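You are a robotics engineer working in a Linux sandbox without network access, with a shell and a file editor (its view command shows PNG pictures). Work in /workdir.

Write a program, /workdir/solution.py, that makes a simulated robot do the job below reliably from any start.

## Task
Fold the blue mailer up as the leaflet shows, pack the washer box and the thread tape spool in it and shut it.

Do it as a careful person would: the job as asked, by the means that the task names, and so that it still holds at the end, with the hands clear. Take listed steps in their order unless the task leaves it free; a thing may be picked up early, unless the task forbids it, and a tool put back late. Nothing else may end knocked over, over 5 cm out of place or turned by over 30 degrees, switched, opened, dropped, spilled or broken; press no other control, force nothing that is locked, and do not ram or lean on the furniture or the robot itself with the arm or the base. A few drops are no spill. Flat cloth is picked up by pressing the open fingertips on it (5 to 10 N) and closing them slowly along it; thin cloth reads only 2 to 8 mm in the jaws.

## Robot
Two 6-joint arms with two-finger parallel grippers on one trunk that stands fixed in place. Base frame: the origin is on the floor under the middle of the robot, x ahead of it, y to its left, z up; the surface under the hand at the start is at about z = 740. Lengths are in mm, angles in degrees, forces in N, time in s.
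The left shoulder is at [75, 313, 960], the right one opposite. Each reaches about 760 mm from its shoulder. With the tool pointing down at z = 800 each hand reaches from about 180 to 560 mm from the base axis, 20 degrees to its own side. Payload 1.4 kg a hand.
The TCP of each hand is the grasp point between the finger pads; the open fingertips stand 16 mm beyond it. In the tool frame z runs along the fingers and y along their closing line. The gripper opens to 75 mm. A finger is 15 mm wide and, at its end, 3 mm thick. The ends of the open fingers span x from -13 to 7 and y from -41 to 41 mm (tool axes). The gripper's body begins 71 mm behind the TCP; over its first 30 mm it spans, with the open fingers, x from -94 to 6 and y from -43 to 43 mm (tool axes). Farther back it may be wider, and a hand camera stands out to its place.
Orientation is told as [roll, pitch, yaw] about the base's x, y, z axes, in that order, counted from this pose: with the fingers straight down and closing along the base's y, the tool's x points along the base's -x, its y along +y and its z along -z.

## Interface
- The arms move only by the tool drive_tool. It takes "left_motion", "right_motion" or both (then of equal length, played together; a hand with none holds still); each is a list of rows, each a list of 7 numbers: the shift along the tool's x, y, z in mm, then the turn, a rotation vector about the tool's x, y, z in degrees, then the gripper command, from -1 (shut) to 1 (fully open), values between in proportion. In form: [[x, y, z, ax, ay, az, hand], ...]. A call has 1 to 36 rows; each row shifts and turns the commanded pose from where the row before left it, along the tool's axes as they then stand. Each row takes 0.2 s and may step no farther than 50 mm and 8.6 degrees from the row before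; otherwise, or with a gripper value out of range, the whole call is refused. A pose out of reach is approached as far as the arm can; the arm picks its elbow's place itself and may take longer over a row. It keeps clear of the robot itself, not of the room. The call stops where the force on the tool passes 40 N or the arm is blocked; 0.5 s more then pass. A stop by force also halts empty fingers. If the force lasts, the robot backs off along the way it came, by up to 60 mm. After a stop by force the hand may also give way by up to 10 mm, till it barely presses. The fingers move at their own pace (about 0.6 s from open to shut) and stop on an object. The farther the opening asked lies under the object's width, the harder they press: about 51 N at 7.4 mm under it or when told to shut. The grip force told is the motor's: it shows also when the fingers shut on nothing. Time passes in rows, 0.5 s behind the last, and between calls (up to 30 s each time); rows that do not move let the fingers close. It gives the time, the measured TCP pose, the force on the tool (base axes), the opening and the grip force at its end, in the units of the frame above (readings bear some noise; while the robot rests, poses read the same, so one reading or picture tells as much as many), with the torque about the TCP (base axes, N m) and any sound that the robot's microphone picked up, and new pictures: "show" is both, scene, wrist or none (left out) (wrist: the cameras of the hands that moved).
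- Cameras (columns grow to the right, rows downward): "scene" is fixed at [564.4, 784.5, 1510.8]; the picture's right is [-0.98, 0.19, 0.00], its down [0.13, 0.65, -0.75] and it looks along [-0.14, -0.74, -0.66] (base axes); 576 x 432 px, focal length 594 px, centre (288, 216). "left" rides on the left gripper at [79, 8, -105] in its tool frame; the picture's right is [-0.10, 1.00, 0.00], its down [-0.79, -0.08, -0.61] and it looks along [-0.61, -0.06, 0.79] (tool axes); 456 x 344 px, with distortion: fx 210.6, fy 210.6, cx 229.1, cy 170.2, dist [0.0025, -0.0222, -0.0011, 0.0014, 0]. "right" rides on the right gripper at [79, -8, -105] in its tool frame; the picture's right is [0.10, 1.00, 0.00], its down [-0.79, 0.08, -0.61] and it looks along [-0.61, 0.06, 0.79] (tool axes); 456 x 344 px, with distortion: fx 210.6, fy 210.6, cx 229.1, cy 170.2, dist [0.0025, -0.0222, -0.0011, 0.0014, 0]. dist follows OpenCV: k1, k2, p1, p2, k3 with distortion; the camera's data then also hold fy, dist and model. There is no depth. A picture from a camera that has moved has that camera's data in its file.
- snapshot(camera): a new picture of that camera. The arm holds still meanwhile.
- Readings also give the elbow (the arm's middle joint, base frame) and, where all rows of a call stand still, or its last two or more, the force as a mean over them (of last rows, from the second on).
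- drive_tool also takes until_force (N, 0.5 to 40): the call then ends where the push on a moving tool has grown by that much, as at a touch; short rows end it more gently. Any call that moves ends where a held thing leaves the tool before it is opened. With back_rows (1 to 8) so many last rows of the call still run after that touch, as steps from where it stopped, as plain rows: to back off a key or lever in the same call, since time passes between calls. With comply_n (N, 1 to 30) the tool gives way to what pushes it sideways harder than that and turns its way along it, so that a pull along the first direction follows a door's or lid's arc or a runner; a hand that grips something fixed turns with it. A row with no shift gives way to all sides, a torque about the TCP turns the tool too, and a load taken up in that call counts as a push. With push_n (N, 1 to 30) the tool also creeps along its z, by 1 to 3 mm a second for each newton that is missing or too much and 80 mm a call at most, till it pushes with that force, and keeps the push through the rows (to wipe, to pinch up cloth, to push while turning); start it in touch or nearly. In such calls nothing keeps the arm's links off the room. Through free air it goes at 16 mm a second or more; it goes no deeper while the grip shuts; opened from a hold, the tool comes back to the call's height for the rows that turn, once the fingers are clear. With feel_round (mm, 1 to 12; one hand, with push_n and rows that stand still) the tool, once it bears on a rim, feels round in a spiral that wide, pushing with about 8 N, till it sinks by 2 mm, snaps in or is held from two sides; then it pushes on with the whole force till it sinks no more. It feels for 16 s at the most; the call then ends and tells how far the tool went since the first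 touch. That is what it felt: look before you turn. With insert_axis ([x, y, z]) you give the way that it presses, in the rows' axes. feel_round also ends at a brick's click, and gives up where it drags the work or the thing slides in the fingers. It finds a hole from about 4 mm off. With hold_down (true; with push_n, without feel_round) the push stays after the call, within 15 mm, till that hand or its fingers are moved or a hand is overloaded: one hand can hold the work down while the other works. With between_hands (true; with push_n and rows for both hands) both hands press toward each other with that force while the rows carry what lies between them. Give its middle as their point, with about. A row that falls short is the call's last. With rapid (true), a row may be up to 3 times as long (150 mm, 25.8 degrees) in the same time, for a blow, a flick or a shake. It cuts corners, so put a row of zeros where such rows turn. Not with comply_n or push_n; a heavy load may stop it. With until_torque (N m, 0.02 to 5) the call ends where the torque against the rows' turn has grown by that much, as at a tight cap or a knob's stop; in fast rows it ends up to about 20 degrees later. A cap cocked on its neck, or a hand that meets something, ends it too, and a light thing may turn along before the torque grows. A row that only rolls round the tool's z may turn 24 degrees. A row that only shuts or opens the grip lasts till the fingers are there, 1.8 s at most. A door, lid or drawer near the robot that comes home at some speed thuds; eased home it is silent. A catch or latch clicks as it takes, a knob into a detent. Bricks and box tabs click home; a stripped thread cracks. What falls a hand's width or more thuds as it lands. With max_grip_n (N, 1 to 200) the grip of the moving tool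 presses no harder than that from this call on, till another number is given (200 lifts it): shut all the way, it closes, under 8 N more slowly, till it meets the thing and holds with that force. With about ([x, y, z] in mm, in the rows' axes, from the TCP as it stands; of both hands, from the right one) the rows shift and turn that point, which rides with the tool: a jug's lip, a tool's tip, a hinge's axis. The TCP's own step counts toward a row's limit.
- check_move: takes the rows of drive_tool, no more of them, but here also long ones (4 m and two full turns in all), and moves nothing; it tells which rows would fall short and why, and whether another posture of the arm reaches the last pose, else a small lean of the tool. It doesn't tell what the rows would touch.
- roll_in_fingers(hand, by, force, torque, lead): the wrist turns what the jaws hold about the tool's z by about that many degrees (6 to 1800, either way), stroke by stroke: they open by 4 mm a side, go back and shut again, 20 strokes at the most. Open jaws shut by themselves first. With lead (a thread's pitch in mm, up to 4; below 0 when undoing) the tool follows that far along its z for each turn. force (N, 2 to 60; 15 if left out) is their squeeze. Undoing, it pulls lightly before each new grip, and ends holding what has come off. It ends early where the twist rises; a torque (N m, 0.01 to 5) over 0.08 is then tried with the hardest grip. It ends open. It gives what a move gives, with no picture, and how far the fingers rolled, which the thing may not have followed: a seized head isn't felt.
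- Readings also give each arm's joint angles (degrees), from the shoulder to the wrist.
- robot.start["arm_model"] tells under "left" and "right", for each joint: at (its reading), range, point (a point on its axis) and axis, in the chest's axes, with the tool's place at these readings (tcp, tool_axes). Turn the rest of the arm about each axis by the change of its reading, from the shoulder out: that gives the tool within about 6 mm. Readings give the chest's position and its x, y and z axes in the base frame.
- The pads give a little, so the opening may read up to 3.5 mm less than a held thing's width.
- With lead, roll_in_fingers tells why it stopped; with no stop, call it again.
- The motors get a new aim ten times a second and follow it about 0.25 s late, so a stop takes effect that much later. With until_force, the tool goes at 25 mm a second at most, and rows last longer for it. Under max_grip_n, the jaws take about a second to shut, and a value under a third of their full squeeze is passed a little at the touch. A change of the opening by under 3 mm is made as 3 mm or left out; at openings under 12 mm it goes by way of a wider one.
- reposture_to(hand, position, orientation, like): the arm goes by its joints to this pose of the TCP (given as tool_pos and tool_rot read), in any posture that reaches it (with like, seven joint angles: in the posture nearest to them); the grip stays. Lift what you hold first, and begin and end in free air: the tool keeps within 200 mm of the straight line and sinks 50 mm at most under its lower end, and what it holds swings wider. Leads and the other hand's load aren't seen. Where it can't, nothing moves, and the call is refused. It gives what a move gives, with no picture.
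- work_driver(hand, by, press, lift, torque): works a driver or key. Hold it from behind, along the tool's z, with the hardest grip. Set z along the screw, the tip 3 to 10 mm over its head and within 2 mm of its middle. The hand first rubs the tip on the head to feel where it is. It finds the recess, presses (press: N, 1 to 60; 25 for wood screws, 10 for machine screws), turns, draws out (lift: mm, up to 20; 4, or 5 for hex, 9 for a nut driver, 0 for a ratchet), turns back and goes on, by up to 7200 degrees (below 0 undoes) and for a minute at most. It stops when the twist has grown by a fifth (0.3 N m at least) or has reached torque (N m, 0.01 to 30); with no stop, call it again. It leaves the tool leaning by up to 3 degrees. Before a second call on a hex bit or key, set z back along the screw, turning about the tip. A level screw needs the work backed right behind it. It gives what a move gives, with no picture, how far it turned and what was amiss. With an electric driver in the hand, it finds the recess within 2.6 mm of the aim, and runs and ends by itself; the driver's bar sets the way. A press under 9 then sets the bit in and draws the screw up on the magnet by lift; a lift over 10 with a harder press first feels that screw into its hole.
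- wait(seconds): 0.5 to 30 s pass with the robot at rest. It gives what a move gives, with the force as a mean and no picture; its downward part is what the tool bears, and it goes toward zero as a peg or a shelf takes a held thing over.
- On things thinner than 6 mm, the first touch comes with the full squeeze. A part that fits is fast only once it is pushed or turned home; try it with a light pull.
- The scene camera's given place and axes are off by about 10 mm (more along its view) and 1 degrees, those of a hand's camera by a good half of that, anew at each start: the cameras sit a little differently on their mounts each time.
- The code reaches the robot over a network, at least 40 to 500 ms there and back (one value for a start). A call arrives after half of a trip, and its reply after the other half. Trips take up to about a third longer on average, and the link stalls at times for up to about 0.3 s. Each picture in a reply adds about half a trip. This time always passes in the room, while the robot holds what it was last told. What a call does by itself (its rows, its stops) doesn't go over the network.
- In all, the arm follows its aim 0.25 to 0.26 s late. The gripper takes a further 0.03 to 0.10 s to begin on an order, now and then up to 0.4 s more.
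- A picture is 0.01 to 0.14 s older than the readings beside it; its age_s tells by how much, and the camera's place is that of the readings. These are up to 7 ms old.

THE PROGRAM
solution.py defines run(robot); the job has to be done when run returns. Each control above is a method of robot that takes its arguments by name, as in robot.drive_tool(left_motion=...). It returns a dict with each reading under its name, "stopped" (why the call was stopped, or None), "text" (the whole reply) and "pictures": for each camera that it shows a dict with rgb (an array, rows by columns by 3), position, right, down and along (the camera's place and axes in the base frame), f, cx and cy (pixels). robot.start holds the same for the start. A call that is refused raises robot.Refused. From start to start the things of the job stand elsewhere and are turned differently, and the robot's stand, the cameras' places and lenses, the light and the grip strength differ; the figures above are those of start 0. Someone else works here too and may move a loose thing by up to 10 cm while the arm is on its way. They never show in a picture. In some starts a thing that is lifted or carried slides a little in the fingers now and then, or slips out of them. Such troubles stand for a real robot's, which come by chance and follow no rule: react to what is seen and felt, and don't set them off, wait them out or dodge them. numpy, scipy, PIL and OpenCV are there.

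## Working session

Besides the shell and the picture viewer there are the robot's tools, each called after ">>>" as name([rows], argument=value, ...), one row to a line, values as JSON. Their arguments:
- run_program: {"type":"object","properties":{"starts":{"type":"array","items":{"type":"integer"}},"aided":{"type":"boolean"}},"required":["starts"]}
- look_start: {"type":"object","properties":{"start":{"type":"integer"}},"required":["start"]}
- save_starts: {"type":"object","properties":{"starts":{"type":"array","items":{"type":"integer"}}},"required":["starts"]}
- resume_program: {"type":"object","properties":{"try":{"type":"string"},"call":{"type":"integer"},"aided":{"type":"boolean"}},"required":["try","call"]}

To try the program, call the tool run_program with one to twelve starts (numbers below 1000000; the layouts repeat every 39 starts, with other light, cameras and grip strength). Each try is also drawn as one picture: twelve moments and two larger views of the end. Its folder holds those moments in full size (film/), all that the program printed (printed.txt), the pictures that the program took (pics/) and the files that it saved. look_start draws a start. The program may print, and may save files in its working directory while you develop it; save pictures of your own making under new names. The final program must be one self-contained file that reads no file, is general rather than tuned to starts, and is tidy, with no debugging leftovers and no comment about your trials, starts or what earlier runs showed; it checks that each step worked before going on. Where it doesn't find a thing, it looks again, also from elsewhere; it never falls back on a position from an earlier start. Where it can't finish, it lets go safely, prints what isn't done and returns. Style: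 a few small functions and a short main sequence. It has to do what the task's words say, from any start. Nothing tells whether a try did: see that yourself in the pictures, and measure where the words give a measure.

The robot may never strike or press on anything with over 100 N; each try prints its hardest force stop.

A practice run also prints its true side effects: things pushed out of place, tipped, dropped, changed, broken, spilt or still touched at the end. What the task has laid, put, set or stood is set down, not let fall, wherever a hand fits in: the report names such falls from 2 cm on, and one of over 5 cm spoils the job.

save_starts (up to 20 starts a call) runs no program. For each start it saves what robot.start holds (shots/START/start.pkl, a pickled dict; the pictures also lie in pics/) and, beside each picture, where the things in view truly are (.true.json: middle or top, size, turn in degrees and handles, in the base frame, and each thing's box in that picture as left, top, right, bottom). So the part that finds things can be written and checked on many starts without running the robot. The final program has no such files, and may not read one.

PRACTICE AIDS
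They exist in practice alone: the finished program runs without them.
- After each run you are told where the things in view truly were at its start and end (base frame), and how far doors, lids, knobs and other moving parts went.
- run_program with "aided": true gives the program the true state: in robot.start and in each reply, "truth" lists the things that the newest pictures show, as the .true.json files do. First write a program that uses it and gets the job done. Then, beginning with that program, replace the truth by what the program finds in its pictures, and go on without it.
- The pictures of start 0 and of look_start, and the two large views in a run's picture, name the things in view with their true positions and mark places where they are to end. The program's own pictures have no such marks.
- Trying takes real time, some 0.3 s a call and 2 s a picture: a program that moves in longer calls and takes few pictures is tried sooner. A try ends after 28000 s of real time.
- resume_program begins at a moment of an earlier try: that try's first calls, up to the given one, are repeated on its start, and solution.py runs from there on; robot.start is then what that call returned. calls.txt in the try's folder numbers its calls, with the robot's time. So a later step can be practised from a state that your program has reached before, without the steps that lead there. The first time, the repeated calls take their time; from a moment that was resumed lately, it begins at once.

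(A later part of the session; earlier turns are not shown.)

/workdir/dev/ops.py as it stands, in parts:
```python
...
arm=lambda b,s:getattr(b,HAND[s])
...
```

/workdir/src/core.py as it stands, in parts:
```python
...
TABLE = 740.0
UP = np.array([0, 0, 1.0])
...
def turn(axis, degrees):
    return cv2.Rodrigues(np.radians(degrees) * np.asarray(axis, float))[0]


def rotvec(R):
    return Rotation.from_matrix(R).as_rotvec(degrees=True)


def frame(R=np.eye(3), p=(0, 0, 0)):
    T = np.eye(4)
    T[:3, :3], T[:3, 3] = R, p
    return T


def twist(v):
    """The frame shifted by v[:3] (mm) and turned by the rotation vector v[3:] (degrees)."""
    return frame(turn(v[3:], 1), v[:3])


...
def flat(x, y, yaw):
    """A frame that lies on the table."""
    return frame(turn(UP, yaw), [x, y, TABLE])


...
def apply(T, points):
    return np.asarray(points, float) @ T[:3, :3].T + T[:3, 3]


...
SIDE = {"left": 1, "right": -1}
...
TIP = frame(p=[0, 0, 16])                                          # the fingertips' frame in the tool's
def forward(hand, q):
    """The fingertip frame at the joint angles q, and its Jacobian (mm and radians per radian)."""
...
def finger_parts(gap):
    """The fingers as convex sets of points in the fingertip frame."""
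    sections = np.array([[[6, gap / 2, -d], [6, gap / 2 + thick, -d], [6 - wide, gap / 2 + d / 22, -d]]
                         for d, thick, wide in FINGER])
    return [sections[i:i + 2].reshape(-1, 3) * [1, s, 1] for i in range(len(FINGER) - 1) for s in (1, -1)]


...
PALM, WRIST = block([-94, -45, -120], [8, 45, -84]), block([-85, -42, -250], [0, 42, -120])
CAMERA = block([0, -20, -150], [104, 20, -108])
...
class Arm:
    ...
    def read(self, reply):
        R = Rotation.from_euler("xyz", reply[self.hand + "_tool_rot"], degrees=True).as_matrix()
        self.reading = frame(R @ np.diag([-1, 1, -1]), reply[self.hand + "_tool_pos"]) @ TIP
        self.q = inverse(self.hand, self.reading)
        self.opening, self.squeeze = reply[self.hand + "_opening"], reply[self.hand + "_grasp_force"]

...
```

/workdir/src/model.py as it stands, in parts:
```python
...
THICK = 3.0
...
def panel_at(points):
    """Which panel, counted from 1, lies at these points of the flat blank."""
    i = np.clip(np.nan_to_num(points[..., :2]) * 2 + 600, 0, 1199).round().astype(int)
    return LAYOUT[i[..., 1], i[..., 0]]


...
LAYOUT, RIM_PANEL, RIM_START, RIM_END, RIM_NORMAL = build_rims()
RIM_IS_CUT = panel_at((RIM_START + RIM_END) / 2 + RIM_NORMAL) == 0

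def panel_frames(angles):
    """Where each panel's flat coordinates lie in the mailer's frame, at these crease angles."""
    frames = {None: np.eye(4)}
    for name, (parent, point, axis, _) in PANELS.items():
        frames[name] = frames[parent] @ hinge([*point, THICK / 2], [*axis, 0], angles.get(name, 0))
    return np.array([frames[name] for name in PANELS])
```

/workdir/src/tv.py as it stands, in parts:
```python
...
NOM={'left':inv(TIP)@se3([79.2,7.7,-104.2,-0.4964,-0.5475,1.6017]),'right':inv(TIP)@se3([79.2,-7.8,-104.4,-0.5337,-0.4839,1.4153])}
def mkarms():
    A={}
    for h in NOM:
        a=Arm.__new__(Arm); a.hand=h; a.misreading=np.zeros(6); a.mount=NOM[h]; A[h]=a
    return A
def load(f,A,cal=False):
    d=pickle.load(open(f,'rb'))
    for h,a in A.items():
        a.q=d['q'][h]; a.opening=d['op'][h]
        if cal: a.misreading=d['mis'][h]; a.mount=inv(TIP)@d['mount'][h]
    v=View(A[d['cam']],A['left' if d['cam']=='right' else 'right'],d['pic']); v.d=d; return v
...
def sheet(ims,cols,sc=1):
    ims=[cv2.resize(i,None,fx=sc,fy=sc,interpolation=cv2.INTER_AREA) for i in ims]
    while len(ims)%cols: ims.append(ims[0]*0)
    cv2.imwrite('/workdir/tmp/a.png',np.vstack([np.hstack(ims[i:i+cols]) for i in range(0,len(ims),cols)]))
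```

```bash
cd /workdir; for d in runs/046_start*; do echo $d $(ls -lt --time-style=+%T $d/*.pkl | awk '{print $6}' | sed -n '1p;$p'); tail -1 $d/calls.txt | cut -c1-100; done; ls runs/046_start18 | head -80 | tr '\n' ' '; cat shots/0/pics/*scene*.true.json 2>/dev/null | head -c 2500; ls shots/0 shots/0/pics; nproc; free -g; df -h /workdir | tail -1
```

```text
runs/046_start18 03:22:34 03:20:50
48 83.8 s drive_tool
runs/046_start22 03:22:17 03:20:51
44 75.2 s snapshot
runs/046_start33 03:21:30 03:20:51
23 34.7 s snapshot
runs/046_start4 03:21:54 03:20:51
41 57.3 s snapshot
calls.txt film film.png pics printed.txt solution.py st_1.pkl st_10.pkl st_11.pkl st_13.pkl st_15.pkl st_17.pkl st_19.pkl st_20.pkl st_22.pkl st_24.pkl st_26.pkl st_28.pkl st_29.pkl st_32.pkl st_35.pkl st_38.pkl st_4.pkl st_41.pkl st_42.pkl st_43.pkl st_44.pkl st_45.pkl st_46.pkl st_47.pkl st_48.pkl st_7.pkl st_cal.pkl v002_left.pkl v003_right.pkl v005_left.pkl v006_right.pkl v008_left.pkl v009_right.pkl v012_left.pkl v014_left.pkl v016_left.pkl v018_left.pkl v021_right.pkl v023_right.pkl v025_right.pkl v027_right.pkl v030_left.pkl v031_right.pkl v033_left.pkl v034_right.pkl v036_left.pkl v037_right.pkl v039_left.pkl v040_right.pkl v041_scene.pkl v043_left.pkl v044_left.pkl v045_left.pkl v045_scene.pkl v046_left.pkl v046_scene.pkl v047_left.pkl v047_scene.pkl v048_left.pkl v048_scene.pkl {"time_s": 0.0, "things": [{"name": "blue mailer", "centre": [364.0, 16.0, 741.0], "size": [176.0, 108.0, 3.0], "yaw": -137.0, "tilt": 0, "foot_top_z": [740.0, 743.0], "box": [261, 210, 364, 290]}, {"name": "washer box", "centre": [567.0, 229.0, 749.0], "size": [65.0, 45.0, 18.0], "yaw": -178.0, "tilt": 0, "foot_top_z": [740.0, 758.0], "box": [191, 338, 238, 376]}, {"name": "blue mailer inside", "top": [366.0, 13.0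, 743.0], "size": [132.0, 81.0], "yaw": -137.0}, {"name": "thread tape spool", "centre": [633.0, 96.0, 748.0], "size": [52.0, 52.0, 16.0], "yaw": 35.0, "tilt": 0, "foot_top_z": [740.0, 756.0], "box": [151, 283, 183, 313]}, {"name": "blue mailer right outer wall", "centre": [278.0, -65.0, 741.0], "moves": "turns", "axis": [-0.68, 0.73, 0.0], "pivot": [299.0, -45.0, 741.0], "now": -0.0, "shut_open": [90.0, 0.0], "box": [316, 195, 379, 232]}, {"name": "blue mailer right wall top", "centre": [254.0, -87.0, 741.0], "moves": "turns", "axis": [-0.68, 0.73, 0.0], "pivot": [257.0, -85.0, 741.0], "now": 0.0, "shut_open": [90.0, 0.0], "box": [333, 194, 379, 215]}, {"name": "blue mailer right front ear", "centre": [229.0, 1.0, 741.0], "handles": [[218.0, -15.0, 741.0]], "moves": "turns", "axis": [-0.68, 0.73, 0.0], "pivot": [244.0, 18.0, 741.0], "now": -0.0, "shut_open": [90.0, 0.0], "box": [364, 220, 394, 245]}, {"name": "blue mailer right inner wall", "centre": [231.0, -109.0, 741.0], "handles": [[216.0, -123.0, 741.0]], "moves": "turns", "axis": [-0.68, 0.73, 0.0], "pivot": [252.0, -89.0, 741.0], "now": 0.0, "shut_open": [90.0, 0.0], "box": [336, 181, 391, 214]}, {"name": "blue mailer right back ear", "centre": [340.0, -118.0, 741.0], "handles": [[324.0, -128.0, 741.0]], "moves": "turns", "axis": [-0.68, 0.73, 0.0], "pivot": [359.0, -104.0, 741.0], "now": 0.0, "shut_open": [90.0, 0.0], "box": [293, 191, 326, 211]}, {"name": "blue mailer front wall", "centre": [307.0, 76.0, 741.0], "moves": "turns", "axis": [0.73, 0.68, 0.0], "pivot": [327.0, 55.0, 741.0], "now": -0.0, "shut_open": [90.0, 0.0], "box": [312, 233, 390, 304]}, {"name": "blue mailer back wall", "centre": [421.0, -45.0, 741.0], "moves": "turns", "axis": [-0.73, -0.68, 0.0], "pivot": [401.0, -24.0, 741.0], "now": -0.0,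 "shut_open": [90.0, 0.0], "box": [237, 200, 315, 261]}, {"name": "blue mailer right lid wing", "centre": [405.0, -172.0, 741.0], "handles": [[398.0, -193.0, 741.0]], "moves": "turns", "axis": [-0.68, 0.73, 0.0], "pivot": [419.0, -156.0, 741.0], "now": 0.0, "shut_open": [90.0, 0.0]shots/0:
pics
start.pkl

shots/0/pics:
000_left.json
000_left.png
000_left.true.json
000_right.json
000_right.png
000_right.true.json
000_scene.json
000_scene.png
000_scene.true.json
2
               total        used        free      shared  buff/cache   available
Mem:               3           0           3           0           0           3
Swap:              0           0           0
/dev/vda        252G  2.4G   79G   3% /
```

```bash
cd /workdir/src; cat > t2.py <<'E'
exec(open('tv.py').read())
for k in range(39):
    s=pickle.load(open('/workdir/shots/%d/start.pkl'%k,'rb')); o=[]
    for c in ('left','right'):
        f=s['pictures'][c]['rgb'].astype(float); b=(f[...,2]-f[...,0])/(f[...,2]+f[...,0]+20)
        w=(b<-.12)&(f[...,0]>150)&(f[...,1]-f[...,2]>30); m=(b>.2)&(f[...,2]>80)
        o.append('%s wood %5d %s %.2f blue %5d %s %.2f fing %s'%(c[0],w.sum(),np.median(f[w],0).astype(int) if w.any() else 0,np.median(b[w]) if w.any() else 0,m.sum(),np.median(f[m],0).astype(int) if m.any() else 0,np.median(b[m]) if m.any() else 0,np.median(f[225:245,105:125].reshape(-1,3),0).astype(int)))
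    if k%2==0: print(k,' | '.join(o))
E
python3 t2.py
```

```text
0 l wood 12945 [245 202 150] -0.23 blue  8610 [110 150 199] 0.27 fing [68 62 58] | r wood 31812 [203 170 124] -0.23 blue 21984 [ 84 119 157] 0.27 fing [36 31 26]
2 l wood 10830 [193 160 118] -0.22 blue  8888 [ 78 111 153] 0.30 fing [43 41 40] | r wood 50775 [231 188 137] -0.24 blue 39674 [ 96 133 178] 0.27 fing [32 28 23]
4 l wood 15861 [240 197 150] -0.22 blue   888 [ 98 133 183] 0.28 fing [52 48 47] | r wood 41160 [210 175 133] -0.21 blue 20437 [ 88 125 170] 0.30 fing [58 55 53]
6 l wood 22214 [178 159 125] -0.16 blue  3174 [ 71 110 159] 0.35 fing [24 24 24] | r wood 48642 [214 187 146] -0.18 blue 38702 [ 83 125 178] 0.34 fing [40 39 38]
8 l wood 61688 [197 163 124] -0.22 blue  4559 [110 150 188] 0.24 fing [39 34 28] | r wood 55401 [210 175 124] -0.24 blue 28009 [ 91 130 168] 0.27 fing [42 35 25]
10 l wood 26809 [197 158 120] -0.22 blue  7416 [104 137 174] 0.23 fing [59 51 46] | r wood 47537 [219 164 119] -0.27 blue 13140 [ 98 124 158] 0.21 fing [51 42 36]
12 l wood 27133 [253 215 160] -0.21 blue   277 [ 99 144 227] 0.37 fing [75 68 67] | r wood 52323 [221 179 134] -0.23 blue 34326 [ 88 122 169] 0.29 fing [59 54 52]
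14 l wood 31849 [218 178 126] -0.25 blue   269 [ 78 115 176] 0.35 fing [41 37 33] | r wood 56411 [220 182 131] -0.24 blue 36212 [ 84 118 157] 0.28 fing [43 40 36]
16 l wood 26502 [229 185 133] -0.24 blue   715 [106 141 184] 0.25 fing [119  97  72] | r wood 50178 [254 219 163] -0.20 blue 28756 [ 99 140 190] 0.29 fing [57 48 37]
18 l wood 11894 [189 159 119] -0.21 blue  2227 [ 80 112 155] 0.30 fing [47 46 46] | r wood 37179 [227 187 141] -0.22 blue 22884 [ 93 130 179] 0.29 fing [53 50 48]
20 l wood 20393 [215 181 134] -0.22 blue 30798 [ 90 130 175] 0.30 fing [45 44 42] | r wood 27797 [226 199 153] -0.18 blue 13578 [ 94 140 190] 0.31 fing [48 49 47]
22 l wood 32049 [225 187 145] -0.20 blue 25350 [ 96 135 189] 0.31 fing [49 43 38] | r wood 42226 [193 158 118] -0.22 blue 38097 [ 78 110 157] 0.31 fing [52 50 48]
24 l wood 16979 [244 208 165] -0.18 blue  3551 [108 152 215] 0.31 fing [57 54 54] | r wood 17514 [176 159 125] -0.16 blue 30825 [ 63 101 150] 0.37 fing [28 25 20]
26 l wood 15597 [178 148 106] -0.24 blue  6757 [ 77 109 142] 0.27 fing [44 41 36] | r wood 35915 [177 149 107] -0.23 blue 13661 [ 73 105 140] 0.29 fing [28 26 23]
28 l wood 30623 [198 169 123] -0.22 blue   329 [ 65 104 172] 0.41 fing [36 35 32] | r wood 42617 [189 156 113] -0.23 blue 39699 [ 72 102 141] 0.30 fing [39 37 35]
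30 l wood 21964 [239 195 147] -0.22 blue 23704 [ 99 137 188] 0.29 fing [71 64 61] | r wood 41548 [228 184 135] -0.24 blue 29817 [ 96 130 174] 0.27 fing [62 55 51]
32 l wood 16597 [213 174 125] -0.24 blue   152 [ 74 105 161] 0.33 fing [47 42 39] | r wood 40988 [216 175 126] -0.24 blue 31744 [ 79 110 147] 0.28 fing [45 41 38]
34 l wood 22387 [211 170 122] -0.25 blue   267 [ 71 101 155] 0.31 fing [43 39 35] | r wood 46358 [200 166 128] -0.20 blue 36025 [ 83 118 168] 0.31 fing [61 58 57]
36 l wood 33263 [189 149 105] -0.26 blue 23968 [ 78 104 140] 0.26 fing [45 40 36] | r wood 47320 [192 159 119] -0.22 blue 20813 [ 79 111 156] 0.30 fing [35 33 32]
38 l wood 23883 [199 163 114] -0.25 blue   694 [ 83 114 151] 0.27 fing [34 31 27] | r wood 50546 [216 172 122] -0.26 blue 23801 [ 84 113 149] 0.25 fing [57 51 45]
```

```bash
cd /workdir/src; cat > vision.py <<'E'


# ---------------------------------------------------------------- vision

class View:
    """A hand's picture, rid of distortion. Pixels that a hand or the dark robot covers count as unknown."""

    def __init__(self, arm, other, picture):
        self.arm, self.q, self.gap = arm, arm.q, arm.opening
        self.K = np.array([[picture["f"], 0, picture["cx"]], [0, picture["fy"], picture["cy"]], [0, 0, 1]])
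        self.rgb = cv2.undistort(picture["rgb"], self.K, np.array(picture["dist"])).astype(np.float32)
        red, _, blue = cv2.split(self.rgb)
        self.blueness = (blue - red) / (blue + red + 20)
        to_camera = inv(self.pose()) @ other.pose()
        hands = [apply(inv(arm.mount), part) for part in finger_parts(self.gap) + [PALM]]
        hands += [apply(to_camera, part) for part in finger_parts(other.opening) + [PALM, WRIST, CAMERA]]
        dark = cv2.blur(np.float32((self.rgb.max(2) < 60) & (self.blueness < .22)), (5, 5)) > .7
        hidden = (self.paint(hands) > 0) | dark | ~self.rgb.any(2)
        self.known = 1 - cv2.dilate(np.float32(hidden), np.ones((7, 7)))

    def blue(self):
        return np.clip((self.blueness - self.arm.cast + .29) / .19, 0, 1)

    def pose(self):
        return forward(self.arm.hand, self.q + self.arm.misreading)[0] @ self.arm.mount

    def pixels(self, points, zoom=1):
        """Where points in the camera's frame show."""
        flat_points = points[..., :2] / np.maximum(points[..., 2:], 8)
        return (flat_points * self.K.diagonal()[:2] + self.K[:2, 2] + .5) * zoom - .5

    def canvas(self, zoom):
        return np.zeros(np.int32(np.array(self.blueness.shape) * zoom), np.uint8)

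    def paint(self, solids, zoom=1):
        """The silhouette of convex sets of points in the camera's frame."""
        image = self.canvas(zoom)
        for solid in solids:
            if solid[:, 2].max() > 8:
                cv2.fillPoly(image, [cv2.convexHull(np.int32(self.pixels(solid, zoom) * 16))], 255, shift=4)
        return image

    def paint_mailer(self, frames, zoom=1):
        """Where panels, placed in the camera's frame, would show blue: on their faces, but not on cut edges."""
        own = frames[RIM_PANEL]
        corners = RIM_CORNERS @ own[:, :3, :3].transpose(0, 2, 1) + own[:, None, :3, 3]
        pixels, image = np.int32(self.pixels(corners, zoom) * 16), self.canvas(zoom)
        middles, back = corners.mean(1), inv(frames)
        for index, height in enumerate(back[:, 2, 3]):
            cv2.fillPoly(image, [pixels[RIM_PANEL == index, 3 if height > THICK / 2 else 0]], 255, shift=4)
        cuts = np.flatnonzero(RIM_IS_CUT & (np.einsum("nij,nj,ni->n", own[:, :3, :3], RIM_NORMAL, middles) < 0))
        rays, eye = middles[cuts] @ back[:, :3, :3].transpose(0, 2, 1), back[:, None, :3, 3]
        reach, panels = (THICK / 2 - eye[..., 2]) / (rays[..., 2] + 1e-9), np.arange(len(frames))[:, None]
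        hides = (reach > 0) & (reach < .99) & (panel_at(eye + reach[..., None] * rays) == panels + 1)
        cv2.fillPoly(image, pixels[cuts[~(hides & (panels != RIM_PANEL[cuts])).any(0)]], 0, shift=4)
        return image

    def from_above(self, image, height=0):
        """An image of this view as it maps onto the table's grid."""
        points = apply(inv(self.pose()), GRID + height * UP)
        return cv2.remap(image, np.float32(self.pixels(points)), None, cv2.INTER_LINEAR) * (points[..., 2] > 8)


def shrunk(image, factor):
    return cv2.resize(image, None, fx=1 / factor, fy=1 / factor, interpolation=cv2.INTER_AREA)


def align(scenes, spread, step, blurs):
    """The parameters, expected within spread of zero, with which painted images match seen ones best, and the
    information that the images give on them. A scene is a seen image, where it is known, a function that paints
    it and the parameters that this takes. A step moves the painted edges by about a pixel."""
    v, prior = np.zeros(len(spread)), np.diag(np.power(spread, -2.))
    for blur in blurs:
        information, pull = np.zeros_like(prior), -prior @ v
        for seen, known, paint, used in scenes:
            def painted(change=0):
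                return shrunk(paint((v + change)[used], 4 / blur), 4) * weight / 255

            def soft(image):
                return cv2.GaussianBlur(image, (0, 0), 1).ravel()
            weight = shrunk(known, blur)
            miss = soft(shrunk(seen * known, blur) - painted())
            J = np.array([soft(painted(h) - painted(-h)) / h.sum() / 2 for h in np.diag(step)[used] * blur / 2])
            weighted = J * .5 * min(blur, 3) ** 3 / (1 + (miss / .35) ** 2) ** 2
            information[np.ix_(used, used)] += weighted @ J.T
            pull[used] += weighted @ miss
        v = v + np.linalg.solve(information + prior, pull)
    return v, information


def find_mount(views):
    """Sets where the camera truly sits on the hand, from the open fingers, which are dark in all these views."""
    view, light = views[0], np.max([v.rgb.max(2) for v in views], 0)
    parts, mount = finger_parts(view.gap)[:-2], view.arm.mount
    around, within = (f(cv2.blur(light, (2, 2)), np.ones((7, 7))) for f in (cv2.dilate, cv2.erode))
    dark = np.where(around - within > 60, np.clip((around - light) / (around - within + 1), 0, 1), light < 110)
    known = cv2.dilate(view.paint([apply(inv(mount), part) for part in parts[:-4]]), np.ones((41, 41))) / 255
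    known[int(len(known) * .62):] = 0

    def paint(v, zoom):
        return view.paint([apply(inv(mount @ twist(v)), part) for part in parts], zoom)
    v, _ = align([(np.float32(dark), np.float32(known), paint, range(6))], [5, 5, 5, .5, .5, .5],
                 [.7, .7, 1.5, .3, .3, .8], (8, 8, 8, 4, 4, 2, 2, 1, 1, 1))
    view.arm.mount = mount @ twist(v)


CELL = 4
GRID = np.dstack([*np.mgrid[60:860:CELL, -640:760:CELL], np.full((200, 350), TABLE)])


def mosaic(views, images, height=0):
    """The mean of these views' images on the table's grid, and where any of them knows the table."""
    weights = [v.from_above(v.known, height) / norm(GRID - v.pose()[:3, 3], axis=2) ** 4 for v in views]
    total = sum(weights)
    return sum(w * v.from_above(i, height) for w, v, i in zip(weights, views, images)) / (total + 1e-20), total > 0


def find_blank(views):
    """The rough pose of the flat blank, by its outline in the views' blue, or None."""
    blue, known = mosaic(views, [v.blue() for v in views])
    around = np.dstack([*np.mgrid[-280:281:CELL, -280:281:CELL], np.zeros((141, 141))])
    best = (0, None)
    for yaw in range(-180, 180, 4):
        shape = np.float32(panel_at(around @ turn(UP, yaw)) > 0)
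        score = cv2.filter2D(np.float32((2 * blue - 1) * known), -1, shape / shape.sum(), borderType=0)
        best = max(best, (score.max(), flat(*GRID.reshape(-1, 3)[score.argmax(), :2], yaw)), key=lambda b: b[0])
    return best[1] if best[0] > .35 else None


def sight(view, pose):
    """The flat blank's frame as the camera sees it, and the information on that."""
    seen, frames = inv(view.pose()) @ pose, panel_frames({})
    scene = view.blue(), view.known, lambda v, zoom: view.paint_mailer(seen @ twist(v) @ frames, zoom), range(6)
    v, information = align([scene], [20, 20, 10, 2.5, 2.5, 4], [1.2, 1.2, 1.5, .6, .6, .5], (8, 8, 8, 8, 4, 4, 2, 2, 1, 1))
    return seen @ twist(v), information
E
python3 - <<'E'
import re
s=open('/workdir/src/model.py').read()
s=s.replace("""RIM_IS_CUT = panel_at""","""RIM_CORNERS = np.stack([RIM_START, RIM_END, RIM_END + THICK * UP, RIM_START + THICK * UP], 1)
RIM_IS_CUT = panel_at""")
open('/workdir/src/model.py','w').write(s)
s=open('/workdir/src/tv.py').read()
s=s.replace("a.mount=NOM[h];","a.mount=NOM[h]; a.cast=.29;")
open('/workdir/src/tv.py','w').write(s)
E
cat > t1.py <<'E'
exec(open('tv.py').read()); OUT={}
for k in (18,22,33,4):
    fs=[f for f in sorted(glob.glob('/workdir/runs/046_start%d/v0*.pkl'%k)) if 'scene' not in f][:20]; A=mkarms(); old=pickle.load(open(fs[-1],'rb'))
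    V=[load(f,A) for f in fs]; t=time.time()
    for h in A:
      for sel in (V[:6],V[6:14]):
        A[h].mount=NOM[h]; find_mount([v for v in sel if v.arm.hand==h]); D=inv(inv(TIP)@old['mount'][h])@A[h].mount
        print(k,h,'mount vs old',D[:3,3],rotvec(D[:3,:3]),'tip shift',apply(A[h].mount@inv(inv(TIP)@old['mount'][h]),[0,0,0]))
      b=np.concatenate([v.blueness[v.blueness>.15] for v in V[:6] if v.arm.hand==h]); A[h].cast=np.median(b); print('cast %.2f'%A[h].cast)
    V=[load(f,A) for f in fs]; M=flat(*old['tm']['centre'][:2],old['tm']['yaw']); t=time.time()
    for h in A: A[h].misreading=old['mis'][h]
    S=[(v.arm.hand,v.q,*sight(v,M)) for v in V]; print('t',time.time()-t)
    OUT[k]=dict(S=S,M=M,mount={h:A[h].mount for h in A},oldmount={h:inv(TIP)@old['mount'][h] for h in A},mis=old['mis'])
pickle.dump(OUT,open('/workdir/tmp/sights.pkl','wb'))
E
python3 t1.py
```

```text
18 left mount vs old [-0.1  0.1  0.5] [ 0.1  0.  -0. ] tip shift [-0.1 -0.   0.5]
18 left mount vs old [-0.   0.1  0.5] [ 0.1  0.  -0. ] tip shift [-0.1 -0.   0.5]
cast 0.31
18 right mount vs old [0.3 0.3 0.1] [ 0.1 -0.1  0.1] tip shift [-0.   0.   0.1]
18 right mount vs old [0.2 0.3 0.2] [ 0.2 -0.1 -0. ] tip shift [0.  0.  0.2]
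cast 0.29
t 3.197415828704834
22 left mount vs old [ 0.2 -0.3  1.1] [ 0.1 -0.2 -0.1] tip shift [-0.2 -0.2  1.1]
22 left mount vs old [-0.3 -0.1  0.9] [ 0.2  0.1 -0.2] tip shift [-0.1 -0.2  1. ]
cast 0.30
22 right mount vs old [ 0.3 -0.3  0.3] [-0.  -0.1  0.2] tip shift [0.  0.2 0.4]
22 right mount vs old [ 0.1 -0.4  0.6] [-0. -0.  0.] tip shift [-0.1  0.1  0.7]
cast 0.30
t 3.6843607425689697
33 left mount vs old [ 0.2 -0.1  0.7] [ 0.1 -0.   0.2] tip shift [-0.1  0.1  0.7]
33 left mount vs old [ 0.2 -0.   0.4] [ 0.1 -0.1  0.1] tip shift [-0.1  0.1  0.5]
cast 0.26
33 right mount vs old [ 0.8 -0.7 -6.6] [ 0.1 -0.  -0.1] tip shift [ 4.8  0.2 -4.6]
33 right mount vs old [ 0.6 -0.9 -6.4] [ 0.   0.  -0.1] tip shift [ 4.7  0.2 -4.5]
cast 0.27
t 1.8315625190734863
4 left mount vs old [ 0.2 -0.3  0.6] [-0.1 -0.1  0. ] tip shift [-0.3  0.   0.6]
4 left mount vs old [ 0.1 -0.3  0.7] [-0. -0.  0.] tip shift [-0.2  0.   0.7]
cast 0.28
4 right mount vs old [0.9 0.2 0.6] [ 0.2 -0.3  0.3] tip shift [-0.1  0.2  0.6]
4 right mount vs old [1.3 0.  0.6] [ 0.1 -0.4  0.3] tip shift [-0.2  0.2  0.6]
cast 0.30
t 3.4097740650177
```

```bash
cd /workdir/src; cat > t2.py <<'E'
exec(open('tv.py').read()); O=pickle.load(open('/workdir/tmp/sights.pkl','rb')); ims=[]
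for k,h in ((33,'right'),(22,'left')):
    fs=[f for f in sorted(glob.glob('/workdir/runs/046_start%d/v0*.pkl'%k)) if 'scene' not in f][:20]; A=mkarms()
    v=[load(f,A) for f in fs[6:14] if h in f][0]
    for m in ('mount','oldmount'):
        D=inv(NOM[h])@O[k][m][h]; print(k,m,D[:3,3],rotvec(D[:3,:3]))
        o=cv2.resize(v.rgb[...,::-1].astype(np.uint8),None,fx=3,fy=3,interpolation=cv2.INTER_CUBIC); img=v.paint([apply(inv(O[k][m][h]),p) for p in finger_parts(75)],3)
        o[cv2.morphologyEx(img,cv2.MORPH_GRADIENT,np.ones((2,2)))>0]=(0,0,255); ims.append(o[380:780,250:1100])
sheet(ims,2)
E
python3 t2.py
```

```text
33 mount [ 0.6 -0.9 -6.4] [ 0.   0.  -0.1]
33 oldmount [-0.  0.  0.] [-0. -0.  0.]
22 mount [9.2 1.3 2.3] [-0.1  0.4 -0.4]
22 oldmount [9.5 1.4 1.4] [-0.3  0.3 -0.2]
```

View /workdir/tmp/a.png

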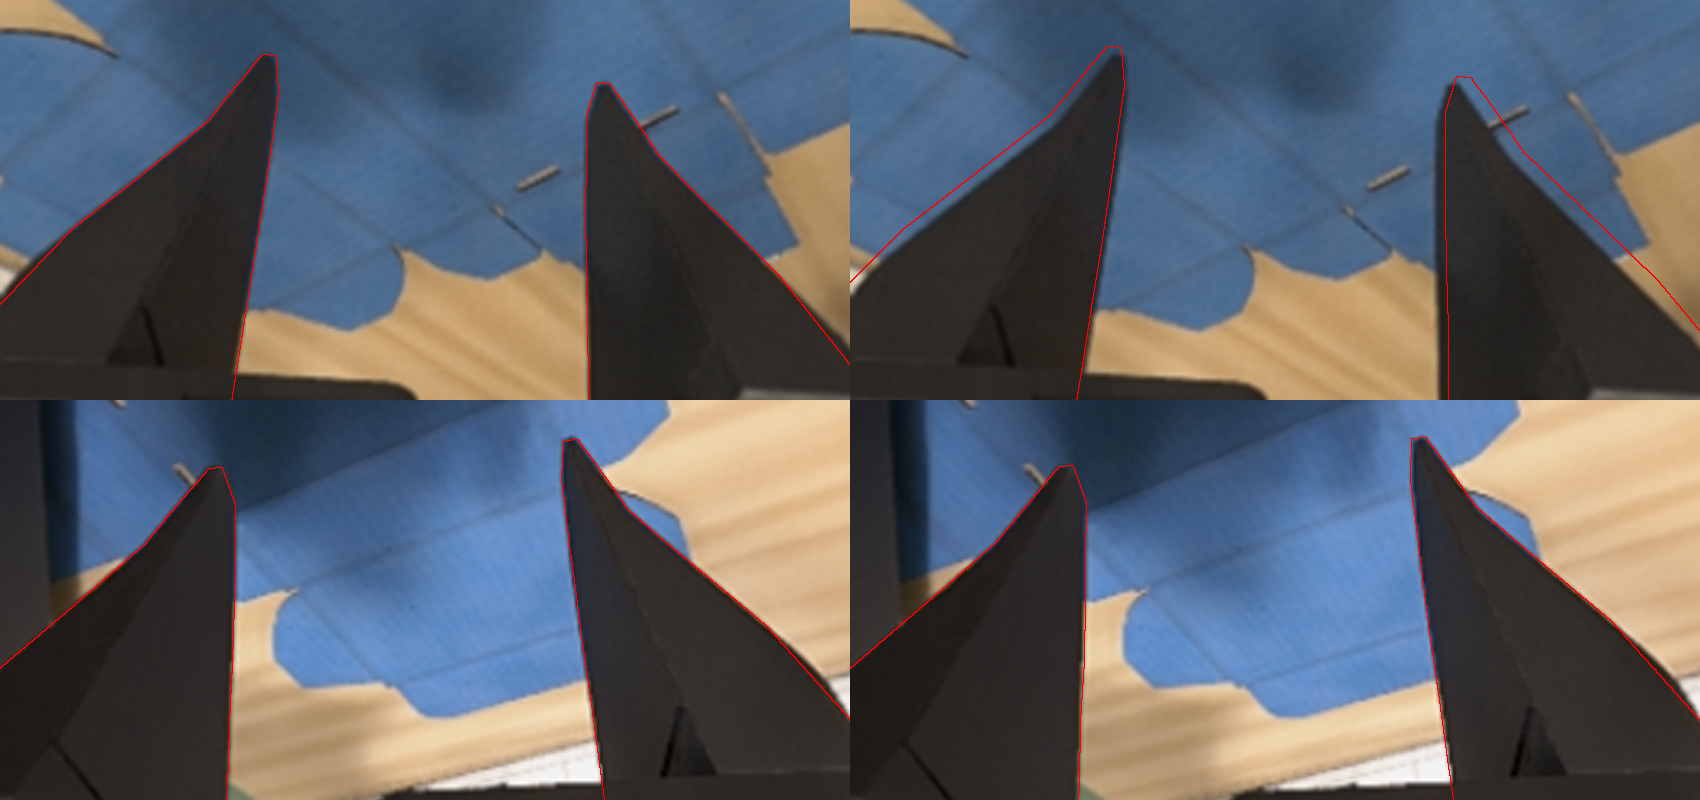

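```bash
cd /workdir/src; cat > t3.py <<'E'
exec(open('tv.py').read()); O=pickle.load(open('/workdir/tmp/sights.pkl','rb')); np.set_printoptions(precision=2)
def torques(hand,q):
    T,J=forward(hand,q); s=SIDE[hand]
    # hand mass at 120 behind the tip
    c=T[:3,:3]@[-30,0,-130]; w=np.r_[0,0,-10,np.cross(c,[0,0,-10])]
    return J.T@w/1000
def fit(mode,keys,sel=slice(None),show=False):
    def res(v,raw=False):
        out=[];R=[]
        for i,k in enumerate(keys):
            o=O[k]; u=v[12+i*15:][:15]; M=o['M']@twist([*u[12:14],0,0,0,u[14]])
            for h,q,seen,info in o['S'][sel]:
                dq=u[(h=='right')*6:][:6].copy()
                if mode>=1: dq+=v[:6]*torques(h,q)
                mount=o['mount'][h]
                if mode>=2: mount=mount@twist(v[6:12]*[1,1,1,.3,.3,.3])
                D=inv(forward(h,q+dq)[0]@mount@seen)@M; d=np.r_[D[:3,3],rotvec(D[:3,:3])]
                C=inv(info+1e-4*np.eye(6)); W=np.linalg.cholesky(inv(C+np.diag([.8,.8,.8,.15,.15,.15])**2)).T
                out+=list(W@d); R.append((k,h,d,np.sqrt(np.diag(C))))
            out+=list(u[:12]/2)+list(u[12:]/[.4,.4,.4])
        return R if raw else np.r_[out,v[:12]/3]
    r=least_squares(res,np.zeros(12+15*len(keys)),loss='soft_l1'); v=r.x
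    print('mode',mode,'cost %.0f'%r.cost,'sag',v[:6],'mount',v[6:12])
    for i,k in enumerate(keys): print('  ',k,v[12+i*15:][:15])
    if show:
        for k,h,d,s in res(v,True):
            if k in(18,4): print(k,h[0],d,' sd',s)
for m in (0,1,2): fit(m,(18,22,33,4),show=m==1)
E
time python3 t3.py
```

```text
mode 0 cost 457 sag [0. 0. 0. 0. 0. 0.] mount [0. 0. 0. 0. 0. 0.]
   18 [-0.87 -0.01 -0.02 -0.25  0.14  4.05 -0.24 -1.32  1.   -2.2  -0.52  1.26 -4.39  2.76  0.4 ]
   22 [ 0.09  0.85 -0.86  2.31  0.59 -2.88  0.32 -0.07 -0.24  2.47  0.88 -2.46  6.12 -4.5  -0.04]
   33 [-0.42 -0.09 -0.14  1.06  0.07  2.55 -0.44  2.98 -4.1   5.44 -0.4   0.46  0.2  -0.28 -0.17]
   4 [-0.48  1.21 -1.66  2.03 -0.12  0.32 -0.02  0.   -0.51  1.02 -0.35 -2.71  0.29  0.14  0.46]
mode 1 cost 429 sag [ 0.    0.24 -0.2   0.47  0.47 -0.77] mount [ 0. -0. -0. -0.  0. -0.]
   18 [-0.78 -1.38  0.91 -0.43  0.29  4.11 -0.16 -2.24  1.46 -2.11 -0.52  1.3  -4.36  1.9   0.43]
   22 [ 0.3  -0.27 -0.23  2.26  0.66 -2.84  0.17 -1.07  0.55  2.48  0.81 -2.47  7.47 -5.32 -0.19]
   33 [-0.34 -0.99  0.22  1.2   0.12  2.56 -0.32  1.35 -2.58  4.9  -0.18  0.62  0.26 -0.59 -0.24]
   4 [-0.38 -0.49 -0.28  1.66  0.07  0.41  0.06 -1.02  0.11  1.01 -0.32 -2.66  0.86  0.69  0.52]
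18 l [ 0.53  2.3   5.84  0.8  -0.49  0.46]  sd [1.02 1.85 1.52 0.41 0.46 0.51]
18 r [ 1.29 -0.45  5.27 -0.53  0.22 -0.08]  sd [0.75 0.44 0.88 0.3  0.29 0.17]
18 l [ 0.48 -1.6   0.36  0.3   0.08 -0.09]  sd [0.59 0.98 1.13 0.24 0.33 0.29]
18 r [-0.12  1.    2.71 -0.09 -0.67  0.34]  sd [0.38 0.5  0.82 0.32 0.42 0.2 ]
18 l [ 2.34  6.07 -2.71  0.99  0.91  0.14]  sd [0.44 1.43 1.95 0.31 0.59 0.2 ]
18 r [-1.11 -0.84  1.44  0.97  0.04 -0.12]  sd [0.58 0.52 1.   0.25 0.39 0.22]
18 l [-0.02 -0.73 -1.05  0.38  0.55 -0.02]  sd [0.28 0.12 0.28 0.13 0.14 0.07]
18 l [ 0.2  -0.19  0.85 -0.33  0.74 -0.35]  sd [0.57 0.58 0.92 0.23 0.32 0.25]
18 l [-2.24  2.31  0.97  0.25  0.66  0.25]  sd [0.79 0.6  0.7  0.2  0.28 0.28]
18 l [ 1.45 -0.12 -3.14  0.16  0.67 -0.16]  sd [0.34 0.24 0.2  0.1  0.11 0.1 ]
18 r [-0.41 -2.52 -0.58  0.85  0.17  0.21]  sd [0.46 0.24 0.41 0.15 0.18 0.11]
18 r [-1.68  1.21 -2.32  1.41 -0.66 -0.89]  sd [0.83 0.49 0.56 0.17 0.22 0.22]
18 r [ 1.19 -1.91 -1.92  0.1  -0.3   0.14]  sd [0.48 0.31 0.25 0.19 0.17 0.15]
18 r [-0.19 -0.22 -0.84  0.69  0.32 -0.04]  sd [0.48 0.24 0.25 0.12 0.11 0.12]
18 l [-1.22 -1.44 -0.39  0.    0.06 -0.05]  sd [0.54 0.99 0.87 0.2  0.2  0.23]
18 r [ 2.05  1.7   1.54 -0.08  0.34  0.12]  sd [0.77 0.35 0.59 0.17 0.19 0.14]
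18 l [-0.74 -0.73 -0.03  0.06 -0.39  0.19]  sd [0.63 0.45 0.32 0.1  0.11 0.21]
18 r [ 1.51 -2.01 -2.01 -0.2   0.48 -1.07]  sd [0.87 0.69 0.29 0.11 0.15 0.31]
18 l [-2.37  1.79 -2.47  0.21  0.48  0.08]  sd [0.47 1.06 0.62 0.14 0.15 0.24]
18 r [ 0.06  0.82 -0.07  0.05  0.39 -0.06]  sd [0.63 0.38 0.38 0.13 0.1  0.1 ]
4 l [-7.28 -1.5  -2.12  0.74 -0.4   0.75]  sd [3.14 2.09 3.11 0.76 1.12 1.1 ]
4 r [ 3.19  2.74  0.22  0.54 -0.51  0.31]  sd [0.38 0.3  0.53 0.23 0.26 0.15]
4 l [ 0.49 -0.32 -1.63  0.34 -0.05  0.13]  sd [1.9  0.89 1.46 0.47 0.34 0.39]
4 r [-3.66  0.83 -0.42  0.55  0.03  0.67]  sd [0.81 1.29 2.47 0.6  0.75 0.4 ]
4 l [-8.16  6.06  0.47 -0.23  0.47 -0.14]  sd [5.28 1.01 4.38 1.93 1.34 0.6 ]
4 r [-0.38 -1.68  0.04 -0.74 -0.03  0.35]  sd [0.54 0.38 0.49 0.3  0.3  0.19]
4 l [-1.9   1.03  2.13 -0.01 -0.03 -0.28]  sd [0.78 0.48 1.41 0.32 0.38 0.18]
4 l [-0.79  1.05 -1.1  -0.19 -0.16 -0.27]  sd [0.28 0.41 0.47 0.18 0.12 0.15]
4 l [-1.28 -4.92 -2.09 -0.46 -0.11  0.24]  sd [0.31 0.58 0.45 0.21 0.15 0.16]
4 l [ 0.79  0.31  0.1  -0.09  0.05 -0.14]  sd [0.29 0.24 0.25 0.08 0.09 0.09]
4 r [-2.5  -1.58  0.52 -0.85  0.1   0.03]  sd [0.41 0.19 0.3  0.22 0.17 0.08]
4 r [-2.13 -0.2   0.53 -0.1   0.61  0.28]  sd [0.49 0.66 0.64 0.2  0.24 0.24]
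4 r [ 0.85 -0.19 -0.5   0.32 -0.26  0.3 ]  sd [0.56 0.44 0.36 0.22 0.18 0.18]
4 r [-0.62  0.02 -0.66 -0.2   0.2  -0.2 ]  sd [0.48 0.24 0.26 0.15 0.13 0.11]
4 l [ 3.92 -0.71  0.74 -0.07 -0.06  0.09]  sd [1.43 0.57 0.77 0.22 0.19 0.24]
4 r [ 1.26 -1.84  0.08 -0.52 -0.17 -0.11]  sd [0.35 0.39 0.39 0.18 0.19 0.15]
4 l [ 0.78 -1.41  0.75  0.27 -0.01  0.39]  sd [1.28 0.75 0.51 0.15 0.13 0.29]
4 r [-3.56 -1.24 -0.5   0.43 -0.33  0.81]  sd [0.88 0.69 0.5  0.19 0.18 0.32]
4 l [ 3.24 -0.64  0.68  0.21 -0.06 -0.07]  sd [1.59 0.67 0.48 0.3  0.12 0.29]
4 r [-0.17 -1.21  0.14 -0.6  -0.01 -0.3 ]  sd [0.27 0.37 0.23 0.12 0.08 0.1 ]
mode 2 cost 394 sag [ 0.    0.23 -0.05  0.49 -0.03  0.13] mount [-1.81 -0.16 -1.13 -1.33  1.53 -1.37]
   18 [-0.69 -1.1   0.44 -0.39  0.42  3.59  0.13 -2.03  1.13 -2.21 -0.18  2.03 -4.05  1.1   0.5 ]
   22 [ 0.36 -0.04 -0.56  2.19  0.8  -3.44  0.36 -0.81  0.35  2.2   1.03 -1.82  7.6  -5.71 -0.16]
   33 [-0.38 -0.62 -0.35  1.26  0.1   1.89 -0.17  1.51 -2.79  4.7   0.11  1.37  0.24 -0.56 -0.26]
   4 [-0.34 -0.47 -0.33  1.53  0.17 -0.05  0.38 -0.82 -0.22  0.95 -0.07 -1.94  2.13  0.61  0.68]
real	1m25.759s
user	1m27.983s
sys	0m0.109s
```

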